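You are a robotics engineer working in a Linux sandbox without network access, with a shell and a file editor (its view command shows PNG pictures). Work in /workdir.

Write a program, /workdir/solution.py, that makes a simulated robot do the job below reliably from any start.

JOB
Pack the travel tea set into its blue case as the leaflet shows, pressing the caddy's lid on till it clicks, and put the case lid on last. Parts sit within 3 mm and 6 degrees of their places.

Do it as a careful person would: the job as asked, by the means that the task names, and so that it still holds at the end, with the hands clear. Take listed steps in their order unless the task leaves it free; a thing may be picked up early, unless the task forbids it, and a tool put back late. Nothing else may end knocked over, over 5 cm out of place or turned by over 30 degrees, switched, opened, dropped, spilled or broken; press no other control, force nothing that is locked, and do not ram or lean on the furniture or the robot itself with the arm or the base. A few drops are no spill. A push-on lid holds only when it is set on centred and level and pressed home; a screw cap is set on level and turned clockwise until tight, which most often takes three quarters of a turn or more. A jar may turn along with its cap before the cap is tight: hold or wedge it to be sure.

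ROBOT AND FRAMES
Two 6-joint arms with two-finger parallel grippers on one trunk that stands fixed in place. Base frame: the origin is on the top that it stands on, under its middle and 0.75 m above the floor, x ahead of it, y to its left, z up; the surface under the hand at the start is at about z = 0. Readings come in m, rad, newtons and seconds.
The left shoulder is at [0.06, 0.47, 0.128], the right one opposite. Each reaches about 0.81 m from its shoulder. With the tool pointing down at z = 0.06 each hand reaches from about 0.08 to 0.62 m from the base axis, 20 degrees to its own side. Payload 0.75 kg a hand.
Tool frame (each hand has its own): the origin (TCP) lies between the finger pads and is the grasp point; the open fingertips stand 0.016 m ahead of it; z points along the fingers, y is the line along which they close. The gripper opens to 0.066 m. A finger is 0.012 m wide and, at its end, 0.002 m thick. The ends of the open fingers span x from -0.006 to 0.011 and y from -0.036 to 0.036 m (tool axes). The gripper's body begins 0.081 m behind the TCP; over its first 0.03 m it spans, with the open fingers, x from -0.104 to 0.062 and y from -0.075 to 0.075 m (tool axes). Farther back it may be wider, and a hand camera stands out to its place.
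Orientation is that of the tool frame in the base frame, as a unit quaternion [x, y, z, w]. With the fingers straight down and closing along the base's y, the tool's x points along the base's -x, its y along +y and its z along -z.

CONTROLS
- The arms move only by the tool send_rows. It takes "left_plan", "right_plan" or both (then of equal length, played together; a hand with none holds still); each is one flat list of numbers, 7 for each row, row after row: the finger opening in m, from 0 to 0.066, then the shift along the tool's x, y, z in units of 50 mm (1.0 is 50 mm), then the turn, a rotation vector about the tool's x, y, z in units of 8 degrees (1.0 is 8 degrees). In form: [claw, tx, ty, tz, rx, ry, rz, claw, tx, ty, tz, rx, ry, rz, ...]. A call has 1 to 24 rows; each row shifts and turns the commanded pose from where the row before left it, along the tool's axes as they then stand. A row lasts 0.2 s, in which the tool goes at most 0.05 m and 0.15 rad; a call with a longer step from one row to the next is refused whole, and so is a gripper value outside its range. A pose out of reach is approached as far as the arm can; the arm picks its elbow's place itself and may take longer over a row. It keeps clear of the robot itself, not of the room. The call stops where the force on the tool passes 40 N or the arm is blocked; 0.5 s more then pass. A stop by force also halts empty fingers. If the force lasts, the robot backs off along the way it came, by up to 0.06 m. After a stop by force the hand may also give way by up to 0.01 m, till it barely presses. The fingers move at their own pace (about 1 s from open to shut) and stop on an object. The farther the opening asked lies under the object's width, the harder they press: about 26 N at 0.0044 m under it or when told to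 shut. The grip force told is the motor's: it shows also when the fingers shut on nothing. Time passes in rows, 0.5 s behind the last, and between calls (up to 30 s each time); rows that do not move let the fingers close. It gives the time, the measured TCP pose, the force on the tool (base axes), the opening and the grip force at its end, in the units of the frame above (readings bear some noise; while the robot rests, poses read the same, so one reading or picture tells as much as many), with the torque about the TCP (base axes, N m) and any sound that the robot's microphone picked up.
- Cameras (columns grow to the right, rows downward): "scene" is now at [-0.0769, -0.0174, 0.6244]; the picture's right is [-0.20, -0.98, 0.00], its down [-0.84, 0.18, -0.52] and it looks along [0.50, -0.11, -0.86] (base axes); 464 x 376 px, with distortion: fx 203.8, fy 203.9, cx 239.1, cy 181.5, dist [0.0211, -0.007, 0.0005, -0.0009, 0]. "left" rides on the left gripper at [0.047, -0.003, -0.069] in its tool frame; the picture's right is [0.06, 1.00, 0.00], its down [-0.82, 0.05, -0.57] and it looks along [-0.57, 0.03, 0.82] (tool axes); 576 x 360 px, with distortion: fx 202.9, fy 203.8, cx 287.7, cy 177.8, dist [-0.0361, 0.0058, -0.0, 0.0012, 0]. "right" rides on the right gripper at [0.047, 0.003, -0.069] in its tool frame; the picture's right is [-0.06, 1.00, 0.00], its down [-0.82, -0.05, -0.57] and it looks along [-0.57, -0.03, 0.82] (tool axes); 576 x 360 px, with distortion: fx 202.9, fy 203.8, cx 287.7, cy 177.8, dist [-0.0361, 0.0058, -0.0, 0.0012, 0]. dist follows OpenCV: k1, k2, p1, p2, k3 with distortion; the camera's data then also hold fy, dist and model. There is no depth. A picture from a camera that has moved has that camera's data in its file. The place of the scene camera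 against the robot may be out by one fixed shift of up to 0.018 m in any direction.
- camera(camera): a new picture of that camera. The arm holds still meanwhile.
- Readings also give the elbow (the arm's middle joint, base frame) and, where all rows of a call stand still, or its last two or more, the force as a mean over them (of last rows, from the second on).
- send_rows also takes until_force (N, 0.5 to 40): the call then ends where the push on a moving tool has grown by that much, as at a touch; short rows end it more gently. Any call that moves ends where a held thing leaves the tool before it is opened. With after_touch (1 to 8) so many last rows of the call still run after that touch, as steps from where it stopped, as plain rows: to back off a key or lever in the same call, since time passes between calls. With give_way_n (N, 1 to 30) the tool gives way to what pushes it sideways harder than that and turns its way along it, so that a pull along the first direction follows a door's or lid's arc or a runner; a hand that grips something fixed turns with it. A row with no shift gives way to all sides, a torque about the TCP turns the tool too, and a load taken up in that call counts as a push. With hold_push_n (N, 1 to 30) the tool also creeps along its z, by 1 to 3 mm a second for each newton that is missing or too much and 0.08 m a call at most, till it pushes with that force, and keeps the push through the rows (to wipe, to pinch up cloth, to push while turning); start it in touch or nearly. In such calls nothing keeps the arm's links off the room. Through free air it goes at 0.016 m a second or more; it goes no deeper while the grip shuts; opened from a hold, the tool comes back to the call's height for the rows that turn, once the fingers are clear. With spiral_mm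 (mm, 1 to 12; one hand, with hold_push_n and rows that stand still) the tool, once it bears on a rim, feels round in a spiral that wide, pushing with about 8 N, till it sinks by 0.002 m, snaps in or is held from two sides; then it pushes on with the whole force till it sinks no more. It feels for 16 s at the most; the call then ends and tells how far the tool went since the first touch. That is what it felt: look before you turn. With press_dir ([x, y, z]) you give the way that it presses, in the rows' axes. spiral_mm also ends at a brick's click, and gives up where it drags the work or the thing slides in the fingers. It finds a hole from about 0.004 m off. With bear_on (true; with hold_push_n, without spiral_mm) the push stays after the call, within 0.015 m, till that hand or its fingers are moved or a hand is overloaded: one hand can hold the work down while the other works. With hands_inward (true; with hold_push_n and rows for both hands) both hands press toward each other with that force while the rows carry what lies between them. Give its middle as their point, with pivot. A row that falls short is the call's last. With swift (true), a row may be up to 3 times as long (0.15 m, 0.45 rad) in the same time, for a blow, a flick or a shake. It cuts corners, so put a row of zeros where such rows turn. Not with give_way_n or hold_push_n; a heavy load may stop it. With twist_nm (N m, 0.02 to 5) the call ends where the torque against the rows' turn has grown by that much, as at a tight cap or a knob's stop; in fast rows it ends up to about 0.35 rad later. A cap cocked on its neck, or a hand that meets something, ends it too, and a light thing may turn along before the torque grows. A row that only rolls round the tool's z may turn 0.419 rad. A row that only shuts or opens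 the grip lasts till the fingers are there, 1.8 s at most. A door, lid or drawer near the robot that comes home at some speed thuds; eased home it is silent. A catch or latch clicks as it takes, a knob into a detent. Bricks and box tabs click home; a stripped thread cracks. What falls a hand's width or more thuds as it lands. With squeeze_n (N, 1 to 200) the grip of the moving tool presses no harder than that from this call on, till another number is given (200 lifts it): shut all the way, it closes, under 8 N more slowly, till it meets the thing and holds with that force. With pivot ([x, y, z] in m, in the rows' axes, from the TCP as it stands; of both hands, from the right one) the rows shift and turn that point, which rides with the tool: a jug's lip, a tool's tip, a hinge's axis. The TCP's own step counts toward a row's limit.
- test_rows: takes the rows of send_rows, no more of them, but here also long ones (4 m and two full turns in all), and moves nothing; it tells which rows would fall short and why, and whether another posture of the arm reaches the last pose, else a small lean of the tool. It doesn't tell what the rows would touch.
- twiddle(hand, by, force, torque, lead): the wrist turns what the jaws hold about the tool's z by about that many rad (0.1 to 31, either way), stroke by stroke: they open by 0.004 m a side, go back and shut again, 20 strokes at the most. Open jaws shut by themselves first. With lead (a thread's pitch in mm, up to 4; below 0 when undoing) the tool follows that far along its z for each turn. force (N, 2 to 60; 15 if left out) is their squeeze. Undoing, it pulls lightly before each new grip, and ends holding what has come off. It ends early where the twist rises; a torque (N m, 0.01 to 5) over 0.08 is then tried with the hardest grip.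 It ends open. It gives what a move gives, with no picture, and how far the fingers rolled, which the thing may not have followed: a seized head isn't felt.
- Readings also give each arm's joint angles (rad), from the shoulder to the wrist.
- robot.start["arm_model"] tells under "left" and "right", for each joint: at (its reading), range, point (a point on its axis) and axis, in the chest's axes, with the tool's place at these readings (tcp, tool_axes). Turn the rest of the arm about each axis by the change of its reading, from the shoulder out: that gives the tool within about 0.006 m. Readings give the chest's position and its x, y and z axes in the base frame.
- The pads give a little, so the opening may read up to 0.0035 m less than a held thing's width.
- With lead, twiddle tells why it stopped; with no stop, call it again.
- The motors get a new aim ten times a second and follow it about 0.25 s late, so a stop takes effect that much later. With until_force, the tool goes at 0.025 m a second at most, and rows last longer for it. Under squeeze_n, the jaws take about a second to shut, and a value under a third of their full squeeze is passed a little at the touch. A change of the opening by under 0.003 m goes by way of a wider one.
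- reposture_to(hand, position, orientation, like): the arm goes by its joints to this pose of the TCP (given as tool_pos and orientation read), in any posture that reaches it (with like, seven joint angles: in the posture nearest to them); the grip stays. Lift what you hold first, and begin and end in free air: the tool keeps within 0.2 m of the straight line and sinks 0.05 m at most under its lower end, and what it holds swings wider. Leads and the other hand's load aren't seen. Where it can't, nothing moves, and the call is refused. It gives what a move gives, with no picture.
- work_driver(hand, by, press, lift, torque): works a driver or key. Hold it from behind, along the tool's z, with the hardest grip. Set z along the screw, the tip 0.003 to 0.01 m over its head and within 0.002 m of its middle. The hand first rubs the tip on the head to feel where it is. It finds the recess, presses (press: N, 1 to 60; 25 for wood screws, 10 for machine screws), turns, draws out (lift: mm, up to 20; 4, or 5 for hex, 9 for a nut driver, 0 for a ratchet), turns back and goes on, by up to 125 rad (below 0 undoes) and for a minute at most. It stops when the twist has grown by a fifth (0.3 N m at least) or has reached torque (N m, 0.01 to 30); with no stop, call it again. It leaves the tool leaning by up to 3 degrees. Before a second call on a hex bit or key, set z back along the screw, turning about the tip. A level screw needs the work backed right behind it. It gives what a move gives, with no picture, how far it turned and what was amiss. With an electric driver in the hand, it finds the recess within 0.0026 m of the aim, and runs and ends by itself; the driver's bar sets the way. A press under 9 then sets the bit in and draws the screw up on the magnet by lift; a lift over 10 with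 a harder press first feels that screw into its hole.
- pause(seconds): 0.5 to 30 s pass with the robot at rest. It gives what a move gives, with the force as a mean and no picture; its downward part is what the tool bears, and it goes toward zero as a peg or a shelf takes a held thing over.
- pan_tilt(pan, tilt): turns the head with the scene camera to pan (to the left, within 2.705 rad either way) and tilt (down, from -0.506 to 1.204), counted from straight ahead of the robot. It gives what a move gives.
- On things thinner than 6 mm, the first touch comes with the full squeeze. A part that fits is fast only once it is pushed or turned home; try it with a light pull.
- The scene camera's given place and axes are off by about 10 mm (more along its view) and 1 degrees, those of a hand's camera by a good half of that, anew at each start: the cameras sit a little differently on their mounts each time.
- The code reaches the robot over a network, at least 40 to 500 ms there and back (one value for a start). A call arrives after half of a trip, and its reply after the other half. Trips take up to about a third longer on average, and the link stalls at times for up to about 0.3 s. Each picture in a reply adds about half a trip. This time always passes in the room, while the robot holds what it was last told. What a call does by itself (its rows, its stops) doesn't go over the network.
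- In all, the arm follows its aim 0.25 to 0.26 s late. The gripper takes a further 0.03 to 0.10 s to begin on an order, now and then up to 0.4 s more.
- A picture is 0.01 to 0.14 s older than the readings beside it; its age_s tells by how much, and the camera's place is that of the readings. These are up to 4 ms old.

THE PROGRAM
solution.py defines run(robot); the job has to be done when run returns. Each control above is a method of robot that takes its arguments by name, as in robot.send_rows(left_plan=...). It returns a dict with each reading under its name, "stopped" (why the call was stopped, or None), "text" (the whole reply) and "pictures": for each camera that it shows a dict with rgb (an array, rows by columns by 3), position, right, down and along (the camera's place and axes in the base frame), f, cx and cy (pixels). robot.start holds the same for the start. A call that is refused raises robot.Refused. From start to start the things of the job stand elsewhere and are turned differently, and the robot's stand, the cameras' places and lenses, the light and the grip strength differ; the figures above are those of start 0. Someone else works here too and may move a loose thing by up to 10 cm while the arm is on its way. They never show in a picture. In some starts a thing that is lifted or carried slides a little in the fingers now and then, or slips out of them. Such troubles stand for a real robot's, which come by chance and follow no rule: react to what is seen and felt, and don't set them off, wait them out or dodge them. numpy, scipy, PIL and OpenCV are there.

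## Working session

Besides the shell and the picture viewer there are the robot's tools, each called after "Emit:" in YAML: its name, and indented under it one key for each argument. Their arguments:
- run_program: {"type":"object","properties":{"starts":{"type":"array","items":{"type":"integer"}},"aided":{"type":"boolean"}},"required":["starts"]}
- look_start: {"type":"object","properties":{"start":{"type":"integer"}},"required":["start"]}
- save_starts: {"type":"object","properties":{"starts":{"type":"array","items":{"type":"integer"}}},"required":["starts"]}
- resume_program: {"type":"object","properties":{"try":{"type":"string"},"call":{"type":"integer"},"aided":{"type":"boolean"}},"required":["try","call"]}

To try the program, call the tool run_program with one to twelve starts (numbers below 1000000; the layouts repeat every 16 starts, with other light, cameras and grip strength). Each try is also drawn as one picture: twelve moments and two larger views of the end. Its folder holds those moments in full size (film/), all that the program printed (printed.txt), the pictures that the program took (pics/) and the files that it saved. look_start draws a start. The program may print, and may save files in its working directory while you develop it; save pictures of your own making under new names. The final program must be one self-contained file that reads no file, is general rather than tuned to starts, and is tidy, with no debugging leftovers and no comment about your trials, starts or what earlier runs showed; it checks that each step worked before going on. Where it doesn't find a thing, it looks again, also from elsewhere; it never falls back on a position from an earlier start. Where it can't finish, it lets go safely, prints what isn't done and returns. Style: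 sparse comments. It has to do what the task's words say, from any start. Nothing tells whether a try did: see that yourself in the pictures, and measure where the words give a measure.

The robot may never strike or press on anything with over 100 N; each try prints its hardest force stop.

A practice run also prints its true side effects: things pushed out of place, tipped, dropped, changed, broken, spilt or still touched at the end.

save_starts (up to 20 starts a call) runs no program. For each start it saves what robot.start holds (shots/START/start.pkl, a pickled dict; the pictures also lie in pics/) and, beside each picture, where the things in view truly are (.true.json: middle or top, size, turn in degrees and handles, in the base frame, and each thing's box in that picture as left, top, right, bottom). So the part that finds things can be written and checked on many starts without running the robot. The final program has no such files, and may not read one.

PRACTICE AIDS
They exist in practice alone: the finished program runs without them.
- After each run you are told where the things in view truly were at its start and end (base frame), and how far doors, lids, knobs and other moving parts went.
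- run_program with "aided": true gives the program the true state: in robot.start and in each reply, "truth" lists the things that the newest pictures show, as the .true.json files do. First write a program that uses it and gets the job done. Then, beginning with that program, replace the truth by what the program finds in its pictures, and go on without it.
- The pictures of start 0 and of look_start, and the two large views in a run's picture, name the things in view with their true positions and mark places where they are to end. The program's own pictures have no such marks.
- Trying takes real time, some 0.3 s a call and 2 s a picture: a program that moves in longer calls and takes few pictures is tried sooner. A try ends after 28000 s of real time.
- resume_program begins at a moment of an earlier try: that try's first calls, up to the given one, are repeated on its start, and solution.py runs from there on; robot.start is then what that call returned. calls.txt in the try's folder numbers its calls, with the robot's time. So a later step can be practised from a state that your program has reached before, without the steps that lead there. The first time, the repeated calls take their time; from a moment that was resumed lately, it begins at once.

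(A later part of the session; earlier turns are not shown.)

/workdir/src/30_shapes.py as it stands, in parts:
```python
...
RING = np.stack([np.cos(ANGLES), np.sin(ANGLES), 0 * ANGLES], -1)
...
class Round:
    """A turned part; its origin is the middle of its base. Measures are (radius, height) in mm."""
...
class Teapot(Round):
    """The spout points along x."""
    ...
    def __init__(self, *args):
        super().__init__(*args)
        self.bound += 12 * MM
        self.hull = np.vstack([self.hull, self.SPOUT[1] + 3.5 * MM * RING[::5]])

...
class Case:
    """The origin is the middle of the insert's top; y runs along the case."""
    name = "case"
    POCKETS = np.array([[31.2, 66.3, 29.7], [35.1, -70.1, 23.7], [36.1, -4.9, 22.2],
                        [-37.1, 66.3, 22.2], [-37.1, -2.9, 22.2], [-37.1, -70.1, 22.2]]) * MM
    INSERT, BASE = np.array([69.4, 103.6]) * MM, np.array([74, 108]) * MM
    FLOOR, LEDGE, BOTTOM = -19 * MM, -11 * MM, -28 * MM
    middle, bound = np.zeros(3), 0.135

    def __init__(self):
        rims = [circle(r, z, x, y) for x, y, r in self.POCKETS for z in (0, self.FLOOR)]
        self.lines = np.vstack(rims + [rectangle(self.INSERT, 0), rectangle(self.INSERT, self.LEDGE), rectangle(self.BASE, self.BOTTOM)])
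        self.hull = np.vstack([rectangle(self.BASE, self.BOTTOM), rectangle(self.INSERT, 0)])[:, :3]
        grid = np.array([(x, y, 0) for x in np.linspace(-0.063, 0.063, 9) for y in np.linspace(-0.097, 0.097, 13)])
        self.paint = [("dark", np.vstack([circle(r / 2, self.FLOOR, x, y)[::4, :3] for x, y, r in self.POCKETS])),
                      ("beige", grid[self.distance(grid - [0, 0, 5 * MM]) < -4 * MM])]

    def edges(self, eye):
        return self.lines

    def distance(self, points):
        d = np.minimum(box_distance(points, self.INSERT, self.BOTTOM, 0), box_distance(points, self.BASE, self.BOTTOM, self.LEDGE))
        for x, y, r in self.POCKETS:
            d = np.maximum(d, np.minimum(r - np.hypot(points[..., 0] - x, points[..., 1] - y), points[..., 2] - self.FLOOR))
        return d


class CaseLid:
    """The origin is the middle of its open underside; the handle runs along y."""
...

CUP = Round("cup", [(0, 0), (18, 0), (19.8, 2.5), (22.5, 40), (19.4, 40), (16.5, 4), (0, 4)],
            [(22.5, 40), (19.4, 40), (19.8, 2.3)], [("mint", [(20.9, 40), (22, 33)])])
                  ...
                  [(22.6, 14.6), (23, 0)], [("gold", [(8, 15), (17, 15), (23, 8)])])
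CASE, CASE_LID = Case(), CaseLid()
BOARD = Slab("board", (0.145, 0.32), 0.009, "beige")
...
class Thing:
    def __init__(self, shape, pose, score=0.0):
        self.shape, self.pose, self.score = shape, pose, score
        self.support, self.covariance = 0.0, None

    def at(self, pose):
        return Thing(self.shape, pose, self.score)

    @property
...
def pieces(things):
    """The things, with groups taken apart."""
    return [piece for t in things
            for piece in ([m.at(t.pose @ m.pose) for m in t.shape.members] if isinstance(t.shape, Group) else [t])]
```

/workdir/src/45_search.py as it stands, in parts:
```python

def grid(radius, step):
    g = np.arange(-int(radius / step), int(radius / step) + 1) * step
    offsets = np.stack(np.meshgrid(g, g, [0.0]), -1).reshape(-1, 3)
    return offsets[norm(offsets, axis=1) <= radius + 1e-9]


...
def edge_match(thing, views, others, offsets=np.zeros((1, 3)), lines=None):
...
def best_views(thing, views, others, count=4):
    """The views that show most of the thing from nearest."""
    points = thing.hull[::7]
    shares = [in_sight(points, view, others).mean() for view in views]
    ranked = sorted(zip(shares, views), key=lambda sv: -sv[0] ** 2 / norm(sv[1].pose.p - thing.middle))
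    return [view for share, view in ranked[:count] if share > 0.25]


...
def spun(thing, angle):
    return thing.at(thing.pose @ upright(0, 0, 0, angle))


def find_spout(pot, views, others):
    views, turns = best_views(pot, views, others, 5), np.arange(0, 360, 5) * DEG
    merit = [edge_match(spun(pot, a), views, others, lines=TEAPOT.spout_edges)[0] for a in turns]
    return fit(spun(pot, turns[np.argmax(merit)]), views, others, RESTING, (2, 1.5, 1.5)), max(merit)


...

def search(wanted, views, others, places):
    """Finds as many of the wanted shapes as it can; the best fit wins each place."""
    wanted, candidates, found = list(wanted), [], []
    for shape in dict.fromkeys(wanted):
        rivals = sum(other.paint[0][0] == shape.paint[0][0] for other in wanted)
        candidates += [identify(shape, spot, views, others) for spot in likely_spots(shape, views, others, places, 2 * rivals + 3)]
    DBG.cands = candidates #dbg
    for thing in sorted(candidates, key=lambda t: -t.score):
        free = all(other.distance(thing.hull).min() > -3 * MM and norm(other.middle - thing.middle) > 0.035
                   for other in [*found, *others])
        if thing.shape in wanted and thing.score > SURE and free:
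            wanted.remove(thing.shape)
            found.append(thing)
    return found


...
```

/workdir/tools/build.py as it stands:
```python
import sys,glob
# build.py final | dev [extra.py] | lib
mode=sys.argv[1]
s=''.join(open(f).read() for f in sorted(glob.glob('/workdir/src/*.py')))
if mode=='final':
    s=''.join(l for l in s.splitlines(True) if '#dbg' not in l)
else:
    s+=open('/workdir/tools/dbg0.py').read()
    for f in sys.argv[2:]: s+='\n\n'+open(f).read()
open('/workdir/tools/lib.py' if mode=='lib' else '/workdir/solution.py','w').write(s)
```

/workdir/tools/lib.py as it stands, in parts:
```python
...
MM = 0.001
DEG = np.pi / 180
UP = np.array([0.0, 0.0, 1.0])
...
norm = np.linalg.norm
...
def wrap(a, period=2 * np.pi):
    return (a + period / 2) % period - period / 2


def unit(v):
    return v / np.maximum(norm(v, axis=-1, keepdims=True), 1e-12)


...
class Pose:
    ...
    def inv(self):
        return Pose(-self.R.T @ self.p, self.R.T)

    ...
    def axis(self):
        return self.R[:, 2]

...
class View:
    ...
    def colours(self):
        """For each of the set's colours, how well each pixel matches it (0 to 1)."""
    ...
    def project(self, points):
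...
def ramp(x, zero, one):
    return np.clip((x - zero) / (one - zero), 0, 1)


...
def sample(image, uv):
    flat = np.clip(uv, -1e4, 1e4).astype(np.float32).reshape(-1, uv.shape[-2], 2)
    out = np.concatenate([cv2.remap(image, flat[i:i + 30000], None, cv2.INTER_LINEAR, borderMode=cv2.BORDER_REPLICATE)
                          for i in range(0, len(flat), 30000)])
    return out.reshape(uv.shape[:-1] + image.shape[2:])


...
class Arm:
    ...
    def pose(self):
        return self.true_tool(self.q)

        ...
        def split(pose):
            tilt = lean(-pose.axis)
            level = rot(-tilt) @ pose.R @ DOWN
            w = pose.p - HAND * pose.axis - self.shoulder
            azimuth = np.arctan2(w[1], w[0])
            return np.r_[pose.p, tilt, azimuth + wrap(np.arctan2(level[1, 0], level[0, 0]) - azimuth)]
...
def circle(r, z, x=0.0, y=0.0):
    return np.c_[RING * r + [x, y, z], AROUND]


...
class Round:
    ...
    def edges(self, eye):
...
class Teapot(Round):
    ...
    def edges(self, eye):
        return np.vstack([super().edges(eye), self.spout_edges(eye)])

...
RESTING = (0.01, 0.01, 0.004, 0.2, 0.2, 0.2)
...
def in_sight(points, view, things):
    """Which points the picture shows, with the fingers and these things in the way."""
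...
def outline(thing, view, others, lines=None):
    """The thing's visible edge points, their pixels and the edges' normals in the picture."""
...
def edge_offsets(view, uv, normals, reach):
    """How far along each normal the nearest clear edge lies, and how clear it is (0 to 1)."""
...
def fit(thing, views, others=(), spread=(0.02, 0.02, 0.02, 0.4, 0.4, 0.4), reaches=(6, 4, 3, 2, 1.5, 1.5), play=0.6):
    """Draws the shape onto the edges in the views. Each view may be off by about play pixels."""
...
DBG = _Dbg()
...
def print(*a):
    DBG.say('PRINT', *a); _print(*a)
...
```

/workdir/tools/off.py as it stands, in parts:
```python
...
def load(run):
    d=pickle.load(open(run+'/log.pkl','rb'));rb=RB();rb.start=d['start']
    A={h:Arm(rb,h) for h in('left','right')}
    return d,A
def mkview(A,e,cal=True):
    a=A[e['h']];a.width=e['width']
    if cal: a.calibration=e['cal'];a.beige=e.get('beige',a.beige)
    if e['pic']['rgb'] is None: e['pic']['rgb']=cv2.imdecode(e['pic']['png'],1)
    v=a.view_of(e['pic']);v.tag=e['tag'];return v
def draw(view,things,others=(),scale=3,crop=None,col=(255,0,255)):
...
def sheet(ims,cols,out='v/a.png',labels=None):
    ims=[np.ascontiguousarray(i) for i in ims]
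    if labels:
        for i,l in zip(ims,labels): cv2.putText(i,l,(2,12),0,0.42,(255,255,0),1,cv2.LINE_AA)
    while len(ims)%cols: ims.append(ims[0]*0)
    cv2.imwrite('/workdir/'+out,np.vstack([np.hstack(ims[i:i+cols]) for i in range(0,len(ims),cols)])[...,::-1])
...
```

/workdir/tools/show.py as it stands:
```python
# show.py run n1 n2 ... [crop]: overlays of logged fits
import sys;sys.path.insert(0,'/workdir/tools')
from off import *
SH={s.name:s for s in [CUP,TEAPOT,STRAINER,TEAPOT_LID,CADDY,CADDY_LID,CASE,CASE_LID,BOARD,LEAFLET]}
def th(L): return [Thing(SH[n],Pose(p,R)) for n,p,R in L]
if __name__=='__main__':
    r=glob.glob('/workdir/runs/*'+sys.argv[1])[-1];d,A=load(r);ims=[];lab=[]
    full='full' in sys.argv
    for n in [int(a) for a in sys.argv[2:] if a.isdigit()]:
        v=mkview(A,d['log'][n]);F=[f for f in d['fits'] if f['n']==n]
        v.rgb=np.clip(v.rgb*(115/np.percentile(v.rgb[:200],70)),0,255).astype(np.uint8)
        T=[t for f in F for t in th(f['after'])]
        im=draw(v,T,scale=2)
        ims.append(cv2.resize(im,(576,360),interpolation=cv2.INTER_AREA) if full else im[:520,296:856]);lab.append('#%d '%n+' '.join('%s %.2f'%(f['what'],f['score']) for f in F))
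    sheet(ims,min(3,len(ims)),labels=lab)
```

View /workdir/v/a.png

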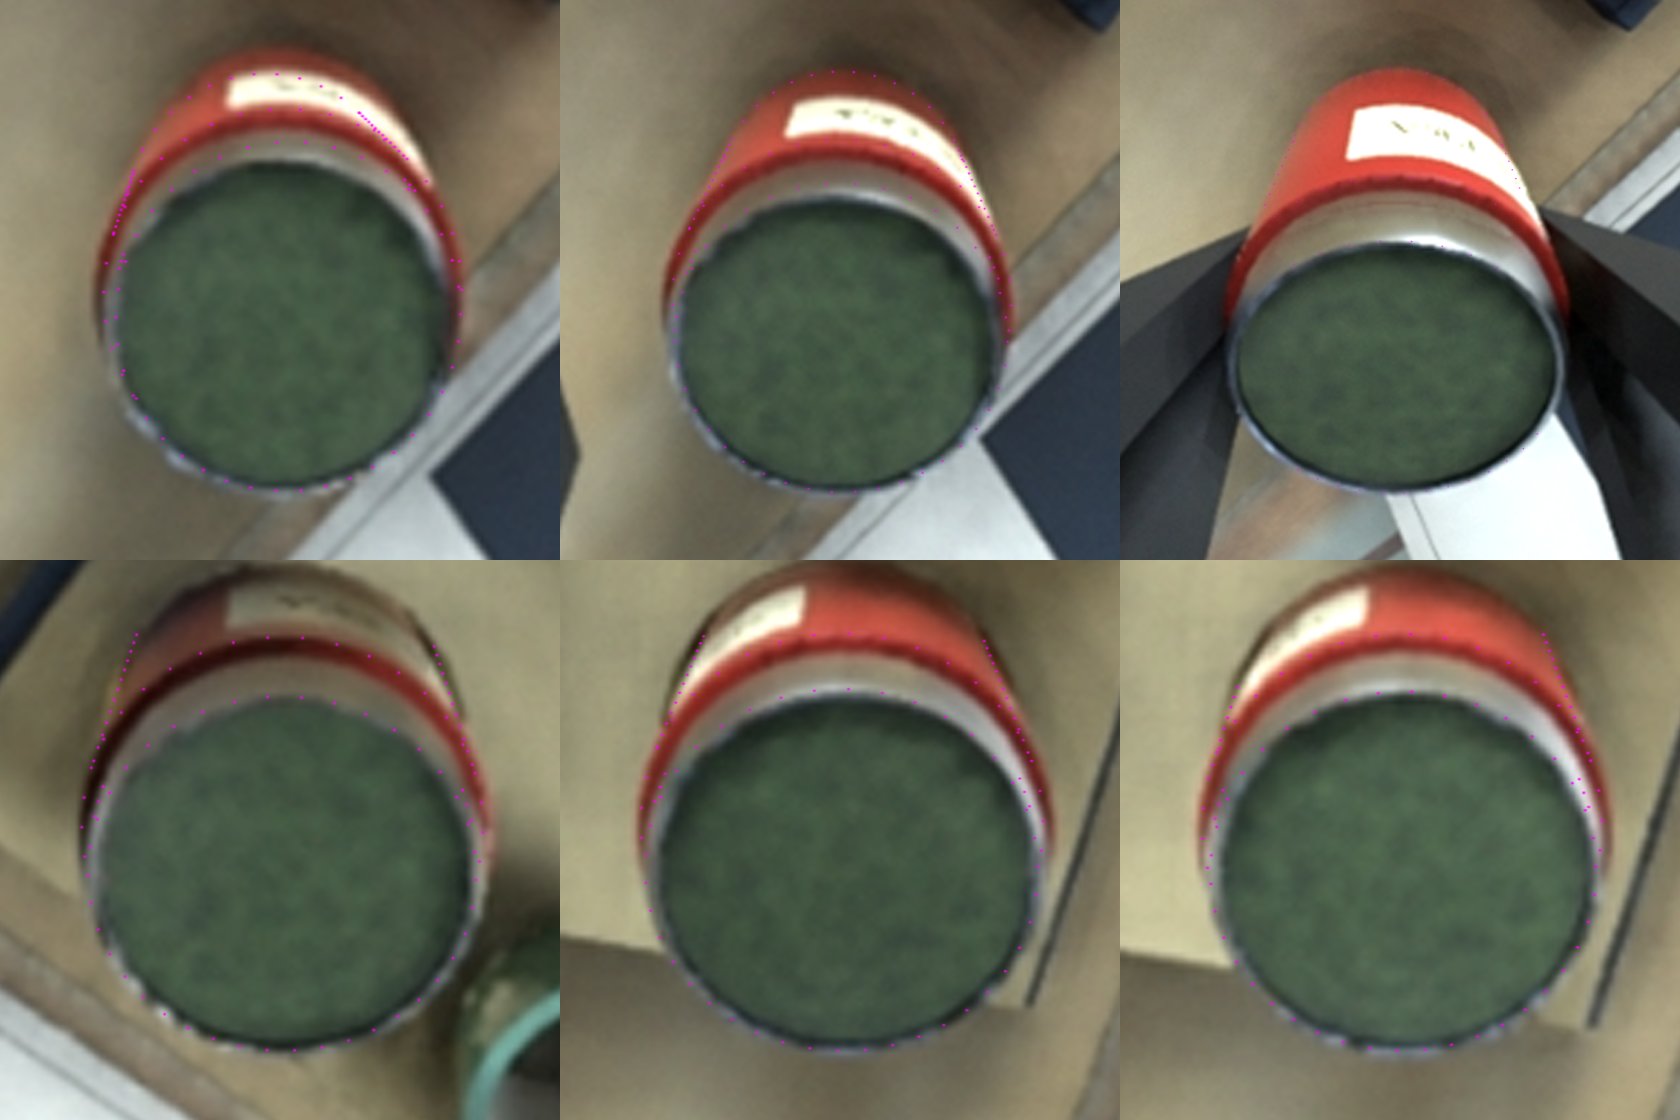

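```bash
cd /workdir && cat > tools/rings.py <<'E'
# rings.py shape "r,z;r,z" runs... : bundle-adjust ring measures on logged close fits
import sys;sys.path.insert(0,'/workdir/tools')
from off import *
from show import th,SH
def gather(shape,runs,kinds=('look','hand','set')):
    out=[]
    for r in runs:
        d,A=load(glob.glob('/workdir/runs/'+r+'*')[-1])
        for f in d['fits']:
            if f['what'] in kinds and f['after'][0][0]==shape.name and f['score']>0.25:
                out.append((mkview(A,d['log'][f['n']]),th(f['after'])[0],th(f['others']),f['what'],f['n']))
    return out
def adjust(shape,rings,data,iters=5,prior=1.0):
    R=np.array(rings,float)*MM;R0=R.copy()
    for it in range(iters):
        shape.rings=np.vstack([circle(r,z) for r,z in R])
        H=np.eye(2*len(R))/(prior*MM)**2;b=-H@(R-R0).ravel();sc=[];cl=np.zeros((len(R),2))
        for k,(v,t,o,what,n) in enumerate(data):
            t=fit(t,[v],o,(3*MM,3*MM,3*MM,.05,.05,.05),(2,1.5,1.2,1.2),play=.01);data[k]=(v,t,o,what,n);sc.append(t.score)
            J=[];e=[];w=[]
            for j in range(len(R)+1):
                lines=(lambda eye:circle(*R[j])) if j<len(R) else (lambda eye:np.vstack([shape.edges(eye)[len(shape.rings):],circle(1e-3,.5)]))
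                P,uv,nn=outline(t,v,o,lines)
                if not len(P): continue
                g=np.stack([((v.project(P+1e-5*a)-uv)*nn).sum(1)/1e-5 for a in np.eye(3)],-1)
                off,c=edge_offsets(v,uv,nn,1.5)
                row=np.zeros((len(P),6+2*len(R)));row[:,:3]=g;row[:,3:6]=np.cross(P-t.middle,g)
                if j<len(R):
                    L=t.pose.inv()(P);rad=unit(L*[1,1,0])@t.pose.R.T
                    row[:,6+2*j]=(g*rad).sum(1);row[:,7+2*j]=g@t.pose.axis;cl[j]+=[(c*np.exp(-(off/.6)**2)).sum(),len(c)]
                J.append(row);e.append(off);w.append(c/(1+(off/.5)**2)/.5**2)
            J=np.vstack(J);e=np.concatenate(e);w=np.concatenate(w);N=J.T*w@J;y=J.T*w@e
            Pi=np.linalg.inv(N[:6,:6]+np.diag([1e5]*3+[400]*3))
            H+=N[6:,6:]-N[6:,:6]@Pi@N[:6,6:];b+=y[6:]-N[6:,:6]@Pi@y[:6]
        R=R+np.linalg.solve(H,b).reshape(-1,2)
    np.set_printoptions(precision=2)
    print(shape.name,len(data),'score',np.mean(sc).round(3));print(np.c_[R/MM,np.sqrt(np.diag(np.linalg.inv(H))).reshape(-1,2)/MM,cl[:,0]/np.maximum(cl[:,1],1),cl[:,1]/len(data)])
    return data
if __name__=='__main__':
    s=SH[sys.argv[1]];rings=[tuple(map(float,x.split(','))) for x in sys.argv[2].split(';')]
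    data=adjust(s,rings,gather(s,sys.argv[3:]))
    ims=[]
    for v,t,o,w,n in data[::max(1,len(data)//6)][:6]:
        v.rgb=np.clip(v.rgb*(115/np.percentile(v.rgb[:200],70)),0,255).astype(np.uint8);ims.append(draw(v,[t],o,scale=3,crop=480))
    sheet(ims,3)
E
python3 tools/rings.py cup "22.5,40;19.4,40;19.8,2.3" 011; python3 tools/rings.py teapot "26,56;22.7,56;27.8,3.5" 011; python3 tools/rings.py strainer "25.5,47;23.2,47;25.5,36;21,0" 011;python3 tools/rings.py "teapot lid" "26,9.5;7.8,25;5.8,26.8" 011; python3 tools/rings.py caddy "21,62;19.8,62;21,50.5;22.5,50;22.5,0" 011
```

```text
cup 24 score 0.679
[[22.49 39.23  0.04  0.38  0.80 32.00]
 [19.50 39.20  0.04  0.38  0.82 33.25]
 [20.31  4.31  0.05  0.38  0.67 14.92]]
teapot 8 score 0.538
[[26.00 56.28  0.05  0.30  0.77 30.50]
 [23.00 56.25  0.05  0.30  0.89 32.75]
 [28.30  4.05  0.08  0.50  0.54 12.62]]
strainer 6 score 0.496
[[25.52 46.29  0.07  0.47  0.77 35.00]
 [23.51 46.40  0.07  0.48  0.40 36.50]
 [25.70 35.56  0.08  0.50  0.50 18.00]
 [20.45  1.81  0.06  0.52  0.47 29.17]]
teapot lid 6 score 0.512
[[25.93  9.55  0.25  0.60  0.77 31.17]
 [ 7.99 24.70  0.09  0.54  0.32 26.83]
 [ 5.84 27.08  0.07  0.54  0.64 30.00]]
caddy 26 score 0.558
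[[19.93 60.76  0.04  0.37  0.40 30.15]
 [19.40 61.19  0.03  0.37  0.64 30.65]
 [20.62 51.64  0.04  0.38  0.80 12.50]
 [22.53 51.63  0.04  0.38  0.55 15.46]
 [22.52  0.65  0.04  0.42  0.69 11.23]]
```

View /workdir/v/a.png

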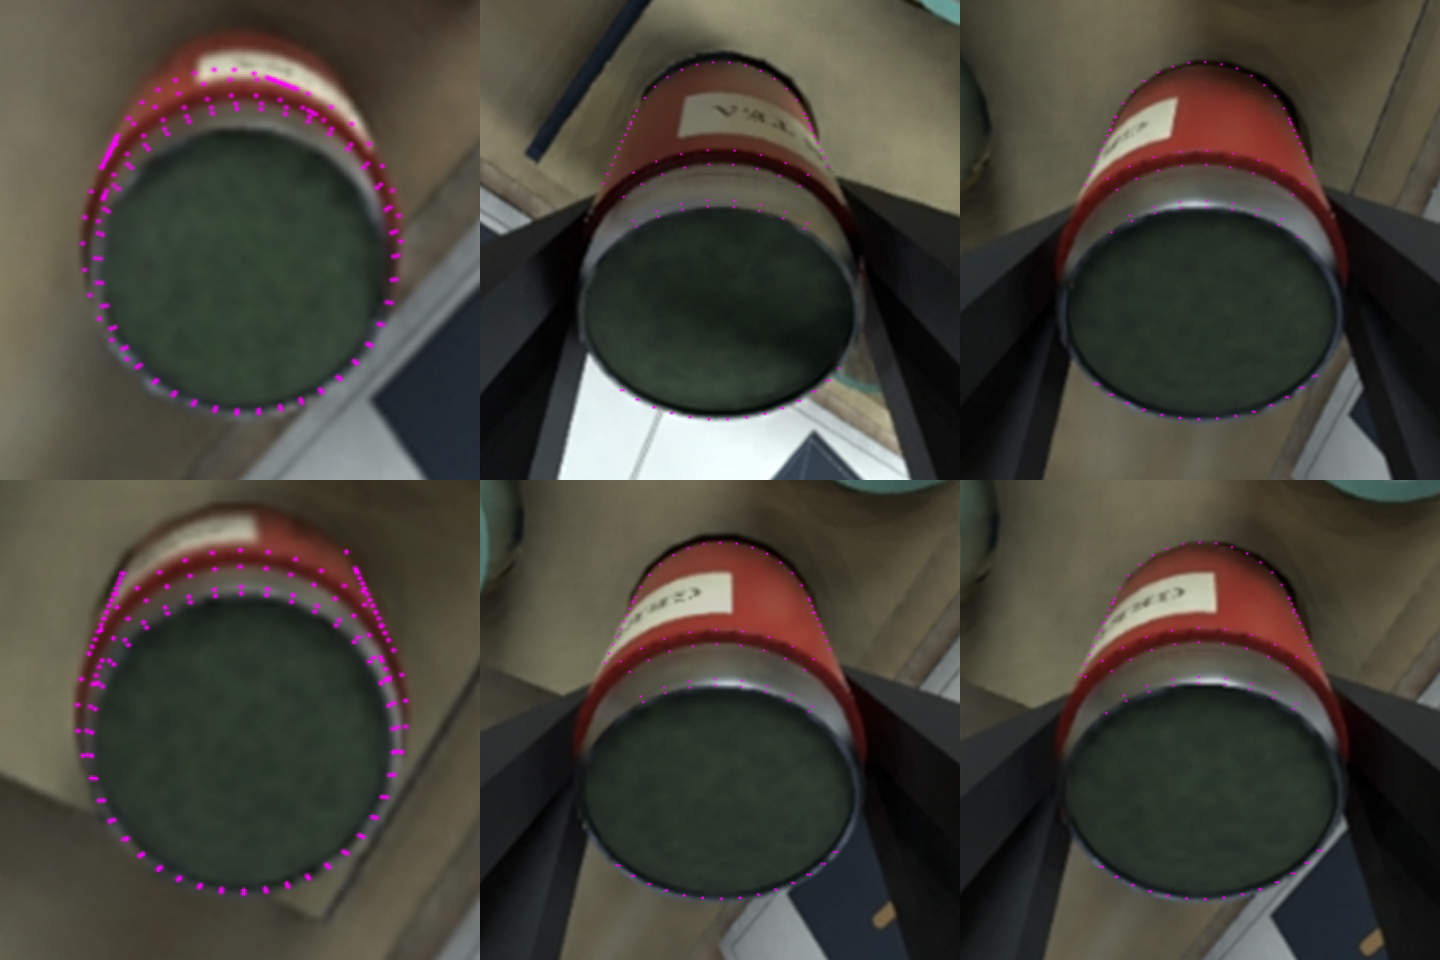

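```bash
cd /workdir && ls -ld --time-style=full-iso runs/00[89]* runs/01* | cut -c30- ; for r in runs/008_*; do tail -1 $r/printed.txt; done; nproc; ls runs/011_start0 runs/011_start0/pics | head -30; python3 - <<'E'
import pickle
d=pickle.load(open('runs/011_start0/log.pkl','rb'))
import collections
print(set(c['text'][:0] for c in d['calls']))
for c in d['calls']:
    if 150<c['t']<158: print(c['t'],c['n'],c['opt'],c['w'],c['text'][:200].replace('\n',' | '))
E
```

```text
 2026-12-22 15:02:50.950651692 +0000 runs/008_start17
 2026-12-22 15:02:40.006651231 +0000 runs/008_start34
 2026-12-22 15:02:40.050651233 +0000 runs/008_start51
 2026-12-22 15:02:46.962651524 +0000 runs/008_start70
 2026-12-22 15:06:13.886660252 +0000 runs/009_start105
 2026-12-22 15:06:08.950660044 +0000 runs/009_start122
 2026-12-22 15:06:18.982660467 +0000 runs/009_start139
 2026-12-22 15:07:15.374662845 +0000 runs/009_start156
 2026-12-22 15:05:47.462659137 +0000 runs/009_start16
 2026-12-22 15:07:15.886662867 +0000 runs/009_start173
 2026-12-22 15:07:05.174662415 +0000 runs/009_start190
 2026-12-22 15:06:33.882661095 +0000 runs/009_start207
 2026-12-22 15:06:11.450660149 +0000 runs/009_start36
 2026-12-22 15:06:30.866660968 +0000 runs/009_start53
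 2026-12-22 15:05:28.546658340 +0000 runs/009_start71
 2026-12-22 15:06:02.074659754 +0000 runs/009_start88
 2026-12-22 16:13:16.830829933 +0000 runs/010_start0
 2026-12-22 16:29:00.530869737 +0000 runs/011_start0
right [[-3.3, -0.6, -0.2], [-0.0, -0.4, 0.4], [2.7, 0.3, 2.1], [0.8, -0.6, -1.2], [-2.2, 1.4, -5.3], [-0.5, -1.5, -0.9], [1.3, -0.8, -2.4], [-0.2, -1.7, 0.5]]
right [[-3.0, -1.4, -0.9], [0.1, 0.1, -0.0], [2.7, 2.1, 0.1], [0.4, 0.6, -1.5], [-0.9, 0.7, 0.3], [-0.5, -1.0, 0.9], [0.2, -1.0, 0.4], [0.1, -1.5, 1.1]]
right [[-4.9, -1.0, -1.2], [-0.2, 0.2, -0.6], [1.2, 1.0, 2.7], [1.5, 0.1, -1.5], [-0.7, -0.8, -4.8], [-0.2, -0.7, 0.5], [0.5, 0.2, 1.6], [0.8, -0.4, 1.9]]
right [[-1.8, -1.1, 0.1], [-1.2, -0.1, 0.7], [1.5, 1.3, 1.2], [0.7, -0.7, -0.6], [-0.2, 0.3, -3.5], [-0.5, -1.3, -0.8], [-1.1, -1.1, 2.2], [-0.2, -1.1, -0.7]]
2
runs/011_start0:
calls.txt
debug.txt
film
film.png
log.pkl
pics
printed.txt
solution.py

runs/011_start0/pics:
000_left.json
000_left.png
000_right.json
000_right.png
000_scene.json
000_scene.png
004_right.json
004_right.png
006_right.json
006_right.png
009_right.json
009_right.png
011_right.json
011_right.png
014_right.json
014_right.png
016_right.json
016_right.png
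020_right.json
{''}
150.9 2 {} 0.0502 t: 150.9 | left_tool_pos: [0.3866, 0.123, 0.0618] | left_orientation: [-0.233, 0.968, 0.025, 0.092] | left_force: [1.2, -1.9, 4.2] | left_mean force: [1.33, -1.61, 4.02] | left_wrist_torque: [0.04, 0.03, 0.01] | 
152.8 4 {} 0.0492 t: 152.8 | left_tool_pos: [0.3857, 0.1249, 0.0791] | left_orientation: [-0.234, 0.968, 0.031, 0.09] | left_force: [-1.9, 1.4, -3.6] | left_wrist_torque: [-0.05, -0.08, -0.07] | left_grip_width: 0.0492 | left_grip
157.3 18 {} 0.0492 t: 157.3 | left_tool_pos: [0.3837, 0.0239, 0.1533] | left_orientation: [0.513, 0.855, -0.025, 0.073] | left_force: [3.0, -4.6, 3.0] | left_wrist_torque: [0.16, 0.0, 0.06] | left_grip_width: 0.0492 | left_grip_for
```

```bash
cd /workdir && python3 - <<'E'
p='src/30_shapes.py';s=open(p).read()
a=s.index("CUP = Round(");b=s.index("CASE, CASE_LID = Case(), CaseLid()")
s=s[:a]+'''CUP = Round("cup", [(0, 0), (18, 0), (20.3, 5), (22.5, 40), (19.5, 40), (16.5, 4), (0, 4)],
            [(22.5, 40), (19.5, 40), (20.3, 5)], [("mint", [(21, 40), (22, 33)])])
TEAPOT = Teapot("teapot", [(0, 0), (26, 0), (28.4, 4), (28.5, 40), (26, 56), (23, 56), (22.5, 3.6), (0, 3.6)],
                [(26, 56), (23, 56), (28.3, 3.8)], [("mint", [(24.5, 56), (27.2, 48)])])
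STRAINER = Round("strainer", [(0, 0), (20.5, 0), (21, 36), (25.5, 36), (25.5, 47), (23.5, 47), (23.5, 37), (20, 37), (19.5, 2), (0, 2)],
                 [(25.5, 47), (23.5, 47), (25.5, 36), (20.5, 1.5)], [("steel", [(24.5, 47), (21.5, 37), (20, 25), (10, 2)])])
TEAPOT_LID = Round("teapot lid", [(0, 0), (21.5, 0), (21.5, 7), (26, 7), (26, 9.5), (7, 12.5), (7.9, 24.7), (5.8, 27), (0, 27)],
                   [(26, 9.5), (7.9, 24.7), (5.8, 27)], [("mint", [(22, 10.2), (14, 11.4), (3, 27)])])
CADDY = Round("caddy", [(0, 0), (22.5, 0), (22.5, 52), (20.5, 52), (20.5, 62), (0, 62)],
              [(20, 62), (20.6, 52), (22.5, 52), (22.5, 0.5)], [("red", [(22.5, 8), (22.5, 25), (22.5, 47)]), ("tea", [(8, 62), (15, 62)])])
CADDY_LID = Round("caddy lid", [(0, 0), (23, 0), (23, 14), (22, 15), (0, 15)],
                  [(22.6, 14.6), (23, 0)], [("gold", [(8, 15), (17, 15), (23, 8)])])
'''+s[b:]
s=s.replace("FLOOR, LEDGE, BOTTOM = -19 * MM,","FLOOR, LEDGE, BOTTOM = -19.6 * MM,")
s=s.replace('''    def __init__(self, shape, pose, score=0.0):
        self.shape, self.pose, self.score = shape, pose, score
        self.support, self.covariance = 0.0, None

    def at(self, pose):
        return Thing(self.shape, pose, self.score)
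''','''    """A shape at a pose. Doubt is how far its turn about its own axis may be off."""

    def __init__(self, shape, pose, score=0.0, doubt=0.0):
        self.shape, self.pose, self.score, self.doubt = shape, pose, score, doubt
        self.support, self.covariance = 0.0, None

    def at(self, pose):
        return Thing(self.shape, pose, self.score, self.doubt)
''')
open(p,'w').write(s)
p='src/45_search.py';s=open(p).read()
a=s.index("def find_spout(");b=s.index("def search(")
s=s[:a]+'''def silhouettes(view, clouds):
    mask = np.zeros(view.rgb.shape[:2], np.uint8)
    for points in clouds:
        if view.pose.inv()(points)[:, 2].min() > 0.01:
            cv2.fillConvexPoly(mask, cv2.convexHull(np.clip(view.project(points), -3000, 3000).round().astype(np.int32)), 1)
    return cv2.dilate(mask, np.ones((3, 3), np.uint8))


def spout_merit(pot, views, others):
    """For each turn, how well the spout's edges and its colour beside the body show."""
    root, tip, radius = Teapot.SPOUT
    probes = np.vstack([tip + t * (root - tip) + 0.7 * radius * RING[::10] for t in (0, 0.15, 0.3)])
    points = np.array([spun(pot, a).pose(probes) for a in TURNS])
    mint = [pot.pose(TEAPOT.body)] + [o.hull for o in pieces(others) if o.shape in (CUP, TEAPOT_LID)]
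    total, weight = np.zeros(len(TURNS)), np.full(len(TURNS), 4.0)
    for view in views:
        uv = view.project(points)
        w = in_sight(points.reshape(-1, 3), view, others).reshape(uv.shape[:2]) * (1 - sample(silhouettes(view, mint), uv))
        w = w * 0.2 / norm(view.pose.p - pot.middle)
        total, weight = total + (w * sample(view.colours["mint"], uv)).sum(1), weight + w.sum(1)
    return total / weight + [edge_match(spun(pot, a), views, others, lines=TEAPOT.spout_edges)[0] for a in TURNS]


def label_merit(caddy, views, others):
    """For each turn, how well a pale label on that side of the red caddy fits."""
    ways = np.stack([np.cos(TURNS), np.sin(TURNS), 0 * TURNS], -1)
    evidence, weight = np.zeros(len(TURNS)), np.full(len(TURNS), 0.3)
    for view, height in product(views, (30 * MM, 35 * MM, 40 * MM)):
        points = caddy.pose(ways * CADDY.radius + height * UP)
        rays = view.pose.p - points
        facing = (unit(rays) * (ways @ caddy.pose.R.T)).sum(1)
        w = in_sight(points, view, others) * ramp(facing, 0.08, 0.4) * 0.2 / norm(rays, axis=1)
        evidence, weight = evidence + w * (1 - 2 * sample(view.colours["red"], view.project(points))), weight + w
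    return np.where(np.abs(wrap(TURNS[:, None] - TURNS)) < 57 * DEG, 1, -1) @ (evidence / weight) / 25


def oriented(thing, views, others):
    """Turns the teapot's x axis to its spout and the caddy's to its label."""
    if thing.shape not in (TEAPOT, CADDY):
        return thing
    views = best_views(thing, views, others, 6)
    merit = (spout_merit if thing.shape is TEAPOT else label_merit)(thing, views, others)
    DBG.merit = merit #dbg
    good = TURNS[merit > merit.max() - 0.15]
    best = TURNS[merit.argmax()] if thing.shape is TEAPOT else np.angle(np.exp(1j * good).sum())
    thing = spun(thing, best)
    thing.doubt = np.abs(wrap(good - best)).max()
    return fit(thing, views, others, RESTING, (2, 1.5, 1.5)) if thing.shape is TEAPOT and views else thing


'''+s[b:]
s=s.replace('''

def grid(radius, step):''','''

TURNS = np.arange(0, 360, 2) * DEG


def grid(radius, step):''',1)
open(p,'w').write(s)
p='src/30_shapes.py';s=open(p).read()
s=s.replace('''        self.hull = np.vstack([self.hull, self.SPOUT[1] + 3.5 * MM * RING[::5]])''','''        self.body, self.hull = self.hull, np.vstack([self.hull, self.SPOUT[1] + 3.5 * MM * RING[::5]])''')
open(p,'w').write(s)
E
cat tools/tsearch.py; cat > /tmp/t3.py <<'E'
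import sys;sys.path.insert(0,'/workdir/tools')
from off import *
from show import th
d,A=load('runs/011_start0')
for f in d['fits']:
    if f['after'][0][0] in('teapot','caddy') and f['what'] in('look','hand','set'):
        v=mkview(A,d['log'][f['n']]);t=th(f['after'])[0];o=th(f['others']);t0=time.time()
        t=fit(t,[v],o,(3*MM,)*3+(.05,)*3,(3,2,1.5,1.5),play=.01)
        r=oriented(t,[v],o);m=DBG.merit;far=np.abs(wrap(TURNS-TURNS[m.argmax()]))>25*DEG
        print(f['n'],f['what'],t.shape.name,'s %.2f'%t.score,t.pose.p*1000,'tilt %.1f'%(t.pose.tilt/DEG),'yaw %.1f doubt %.0f best %.2f second %.2f'%(r.pose.yaw/DEG,r.doubt/DEG,m.max(),m[far].max()),'%.1fs'%(time.time()-t0))
E
python3 /tmp/t3.py
```

```text
import sys;sys.path.insert(0,'/workdir/tools')
from off import *
np.set_printoptions(precision=1,suppress=True,linewidth=220)
SM=[TEAPOT,STRAINER,TEAPOT_LID,CUP,CUP,CUP,CUP,CADDY,CADDY_LID]
for r in SURV[int(sys.argv[1])::2]:
    d,A,V,case,W=survey(r);T=truths(d['start']['truth'],W);t0=time.time()
    pl=grid(0.56,0.006)+[.25,0,0];pl=pl[(pl[:,0]>0.0)&(pl[:,0]<.52)];pl=pl[case.distance(pl+.02*UP)>0.015]
    F=search([CASE_LID],V,[case],pl[::5]);t1=time.time()
    l=find_slab(LEAFLET,Pose(case.pose.p*[1,1,0]+[.2,0,.138],rot_y(-60*DEG)),V,[case]+F)
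    F+=search(SM,V,[case,l]+F,pl)
    s=r[-8:]+' %.0f+%.0fs'%(t1-t0,time.time()-t1)
    for t in T:
        c=[f for f in F if f.shape is t.shape and norm((f.middle-t.middle)[:2])<.012]
        s+=' %s:'%(t.shape.name[:3]+t.shape.name[-3:-2])+('%.2f/%.0f/%.0f'%(c[0].score,norm(c[0].middle-t.middle)*1000,c[0].pose.tilt/DEG-t.tilt) if c else 'MISS')
    fp=sorted([(round(f.score,2),f.shape.name,(f.middle*1000).round()[:2].tolist()) for f in DBG.cands if not any(t.shape is f.shape and norm(f.middle-t.middle)<.015 for t in T)])[::-1][:2]
    print(s,'\n      FP',[(float(a),b,c) for a,b,c in fp],flush=True)
14 look teapot s 0.54 [385.2 204.6   9.1] tilt 0.6 yaw -90.9 doubt 2 best 0.75 second 0.01 0.2s
15 look teapot s 0.57 [385.3 204.7   9.3] tilt 0.5 yaw -89.0 doubt 4 best 0.63 second 0.01 0.2s
16 hand teapot s 0.57 [382.2 206.3  27.6] tilt 0.4 yaw -91.0 doubt 4 best 0.53 second 0.02 0.1s
17 hand teapot s 0.49 [383.4  26.1  47.8] tilt 0.5 yaw 44.4 doubt 2 best 0.62 second 0.16 0.1s
18 hand teapot s 0.50 [381.5  27.5  40.5] tilt 0.6 yaw 42.9 doubt 2 best 0.61 second 0.10 0.1s
20 hand teapot s 0.48 [379.7  27.8  46.2] tilt 0.3 yaw 42.6 doubt 2 best 0.60 second 0.15 0.1s
21 hand teapot s 0.53 [380.8  27.9  40.9] tilt 0.3 yaw 44.6 doubt 2 best 0.64 second 0.09 0.1s
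23 set teapot s 0.57 [380.6  28.0  17.5] tilt 0.2 yaw 42.5 doubt 2 best 0.67 second 0.03 0.4s
68 look caddy s 0.47 [ 415.0 -198.3    6.6] tilt 4.8 yaw 15.0 doubt 167 best 0.11 second 0.03 0.0s
69 look caddy s 0.45 [ 414.4 -194.1    6.7] tilt 0.3 yaw 89.0 doubt 5 best 1.29 second 0.67 0.0s
70 hand caddy s 0.55 [ 412.2 -195.5   22.3] tilt 0.9 yaw 88.0 doubt 4 best 1.77 second 0.83 0.0s
71 hand caddy s 0.56 [ 388.7 -110.3   55.9] tilt 1.5 yaw 179.8 doubt 4 best 1.76 second 0.83 0.0s
72 hand caddy s 0.46 [ 385.0 -110.5   40.4] tilt 1.4 yaw 179.3 doubt 3 best 1.79 second 0.84 0.0s
74 set caddy s 0.49 [ 383.1 -110.5   15.6] tilt 3.1 yaw -179.6 doubt 4 best 1.56 second 0.79 0.1s
75 look caddy s 0.48 [ 385.2 -109.0   14.8] tilt 1.2 yaw 169.2 doubt 5 best 1.07 second 0.41 0.1s
76 look caddy s 0.46 [ 384.8 -109.0   15.8] tilt 1.2 yaw 169.2 doubt 5 best 1.35 second 0.53 0.1s
77 hand caddy s 0.52 [ 382.2 -109.8   30.7] tilt 1.4 yaw 169.1 doubt 3 best 1.76 second 0.88 0.0s
78 hand caddy s 0.56 [ 387.3 -111.8   54.7] tilt 1.6 yaw 170.3 doubt 4 best 1.74 second 0.80 0.0s
79 hand caddy s 0.57 [ 384.3 -110.4   38.6] tilt 0.9 yaw 169.7 doubt 4 best 1.74 second 0.79 0.0s
81 set caddy s 0.52 [ 382.4 -107.1   14.9] tilt 3.4 yaw 168.9 doubt 5 best 1.43 second 0.75 0.1s
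82 look caddy s 0.49 [ 384.7 -108.2   15.4] tilt 1.6 yaw 168.5 doubt 4 best 1.08 second 0.33 0.1s
83 look caddy s 0.53 [ 383.9 -108.0   15.0] tilt 1.8 yaw 168.6 doubt 4 best 1.41 second 0.55 0.1s
84 hand caddy s 0.57 [ 383.5 -112.0   31.2] tilt 0.5 yaw 169.7 doubt 3 best 1.73 second 0.82 0.0s
85 hand caddy s 0.53 [ 385.9 -109.6   56.5] tilt 0.6 yaw 169.2 doubt 3 best 1.76 second 0.81 0.0s
86 hand caddy s 0.56 [ 383.4 -110.2   39.3] tilt 0.5 yaw 168.3 doubt 3 best 1.74 second 0.81 0.0s
88 set caddy s 0.53 [ 380.3 -108.7   15.1] tilt 3.2 yaw 167.5 doubt 4 best 1.40 second 0.64 0.1s
89 look caddy s 0.52 [ 379.7 -108.7   15.2] tilt 3.5 yaw 167.3 doubt 5 best 1.21 second 0.52 0.1s
90 look caddy s 0.51 [ 380.1 -109.0   15.6] tilt 3.1 yaw 166.4 doubt 4 best 1.45 second 0.71 0.1s
91 hand caddy s 0.50 [ 381.6 -110.7   31.6] tilt 1.0 yaw 167.2 doubt 3 best 1.74 second 0.79 0.0s
92 hand caddy s 0.54 [ 388.5 -108.4   57.3] tilt 1.2 yaw 167.8 doubt 4 best 1.71 second 0.76 0.0s
93 hand caddy s 0.56 [ 383.3 -110.4   39.6] tilt 0.9 yaw 167.4 doubt 4 best 1.71 second 0.76 0.0s
95 hand caddy s 0.53 [ 382.3 -113.3   42.5] tilt 2.1 yaw 167.1 doubt 4 best 1.71 second 0.76 0.0s
96 hand caddy s 0.55 [ 382.9 -110.7   40.3] tilt 1.1 yaw 167.3 doubt 4 best 1.71 second 0.75 0.0s
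98 set caddy s 0.51 [ 380.7 -107.8   15.6] tilt 4.1 yaw 166.2 doubt 5 best 1.40 second 0.71 0.1s
```

```bash
cd /workdir && sed -i 's/< 57 \* DEG/< 63 * DEG/' src/45_search.py && cat > /tmp/t4.py <<'E'
import sys;sys.path.insert(0,'/workdir/tools')
from rings import *
D=gather(CADDY,['011'])[1:]
np.set_printoptions(precision=1)
for rings in ([(20,62),(20.6,52),(22.5,52),(22.5,.5)],[(19.5,62),(20.6,52),(22.5,52),(22.5,.5)],[(19.5,62),(20.5,62),(20.6,52),(22.5,52),(22.5,.5)],[(19.5,61.5),(20.6,52),(22.5,52),(22.5,.5)],[(19.3,62),(20.5,52),(22.5,52),(22.5,.5)]):
    CADDY.rings=np.vstack([circle(r*MM,z*MM) for r,z in rings]);S=[];H=[]
    for v,t,o,w,n in D:
        for k in range(2): t=fit(t,[v],o,(3*MM,)*3+(.05,)*3,(3,2,1.5,1.5),play=.01)
        if w!='hand' and n>73: S.append([t.pose.p[2]*1000,t.pose.tilt/DEG,t.score*100,*(t.pose(UP*.062)[:2]*1000)])
        if w=='hand': x=v.tool.inv()@t.pose;H.append([*x(UP*.044)*1000,*(x.axis[:2]/DEG),t.score*100])
    print(rings,'\n',np.mean(S,0),np.std(S,0),np.mean(H,0),np.std(H,0))
E
python3 /tmp/t4.py
```

```text
[(20, 62), (20.6, 52), (22.5, 52), (22.5, 0.5)] 
 [  15.4    2.7   50.9  384.3 -110.3] [0.3 1.0 2.0 1.2 0.7] [ 3.3  0.3  2.0 -0.5 -0.1 54.3] [0.6 0.1 1.1 0.4 0.3 3.1]
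[(19.5, 62), (20.6, 52), (22.5, 52), (22.5, 0.5)] 
 [  16.5    0.8   56.7  384.2 -109.9] [0.2 0.4 1.9 1.3 0.6] [ 3.5  0.2  1.5 -0.2 -0.3 63.9] [0.6 0.1 1.1 0.3 0.2 3.3]
[(19.5, 62), (20.5, 62), (20.6, 52), (22.5, 52), (22.5, 0.5)] 
 [  15.8    1.5   46.7  384.3 -110.0] [0.5 1.3 3.4 1.3 0.6] [ 3.4  0.2  1.7 -0.3 -0.3 55.2] [0.6 0.1 1.1 0.3 0.2 2.8]
[(19.5, 61.5), (20.6, 52), (22.5, 52), (22.5, 0.5)] 
 [  17.0    0.8   58.7  384.2 -109.8] [0.1 0.4 2.1 1.3 0.6] [ 3.6  0.2  0.9 -0.2 -0.2 62.0] [0.6 0.1 1.1 0.3 0.2 3.3]
[(19.3, 62), (20.5, 52), (22.5, 52), (22.5, 0.5)] 
 [  17.1    0.7   58.8  384.1 -109.7] [0.2 0.4 2.1 1.3 0.5] [ 3.6  0.2  1.2 -0.0 -0.2 63.4] [0.6 0.1 1.1 0.3 0.2 4.0]
```

```bash
cd /workdir && sed -i 's/\[(20, 62), (20.6, 52), (22.5, 52), (22.5, 0.5)\]/[(19.4, 62), (20.5, 52), (22.5, 52), (22.5, 0.5)]/' src/30_shapes.py; head -8 runs/011_start0/calls.txt | cut -c1-200; tail -3 runs/011_start0/calls.txt | cut -c1-200; python3 - <<'E'
import pickle
d=pickle.load(open('runs/011_start0/log.pkl','rb'))
c=[c for c in d['calls'] if c['stopped']][0];print(c['text'][:1800]);print(d['start'].keys())
E
```

```text
1 2.6 s send_rows
2 5.2 s send_rows
3 5.3 s camera
4 7.8 s send_rows
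5 7.9 s camera
6 10.8 s send_rows
7 10.8 s camera
8 14.3 s send_rows
346 475.6 s send_rows
347 476.9 s send_rows
348 477.0 s camera
t: 125.2
left_tool_pos: [0.3791, 0.0268, 0.0776]
left_orientation: [-0.573, 0.819, -0.003, 0.017]
left_force: [-2.0, 2.6, -2.5]
left_wrist_torque: [-0.15, -0.08, 0.06]
left_grip_width: 0.056
left_grip_force: 26.1
left_joint angles: [0.958, 0.742, 0.0, 0.934, -0.033, 1.459, 2.183]
left_elbow: [0.2024, 0.2701, 0.3101]
right_tool_pos: [0.2127, -0.4054, 0.2802]
right_orientation: [-0.209, 0.978, 0.008, 0.007]
right_force: [-0.4, 0.1, 0.1]
right_wrist_torque: [0.03, 0.01, -0.05]
right_grip_width: 0.0659
right_grip_force: 0.0
right_joint angles: [0.384, -0.628, 0.0, 1.95, 0.014, 1.805, -0.033]
right_elbow: [-0.0594, -0.5197, 0.4052]
left joints allow a turn about the tool's z of: [5.236, -0.873]
chest position: [-0.0001, 0.0001, 0.1281]
chest axes: [[1.0, 0.0, 0.0], [0.0, 1.0, 0.0], [0.0, 0.0, 1.0]]
head pan, tilt: [-0.206, 1.03]
stopped in row 3 (left hand): the force on the tool changed by as much as was asked; the commanded pose now lies on the row's line, as far along as the tool got
dict_keys(['stopped', 'text', 't', 'left_tool_pos', 'left_orientation', 'left_force', 'left_wrist_torque', 'left_grip_width', 'left_grip_force', 'left_joint angles', 'left_elbow', 'right_tool_pos', 'right_orientation', 'right_force', 'right_wrist_torque', 'right_grip_width', 'right_grip_force', 'right_joint angles', 'right_elbow', 'chest position', 'chest axes', 'head pan, tilt', 'truth', 'pictures', 'arm_model'])
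```

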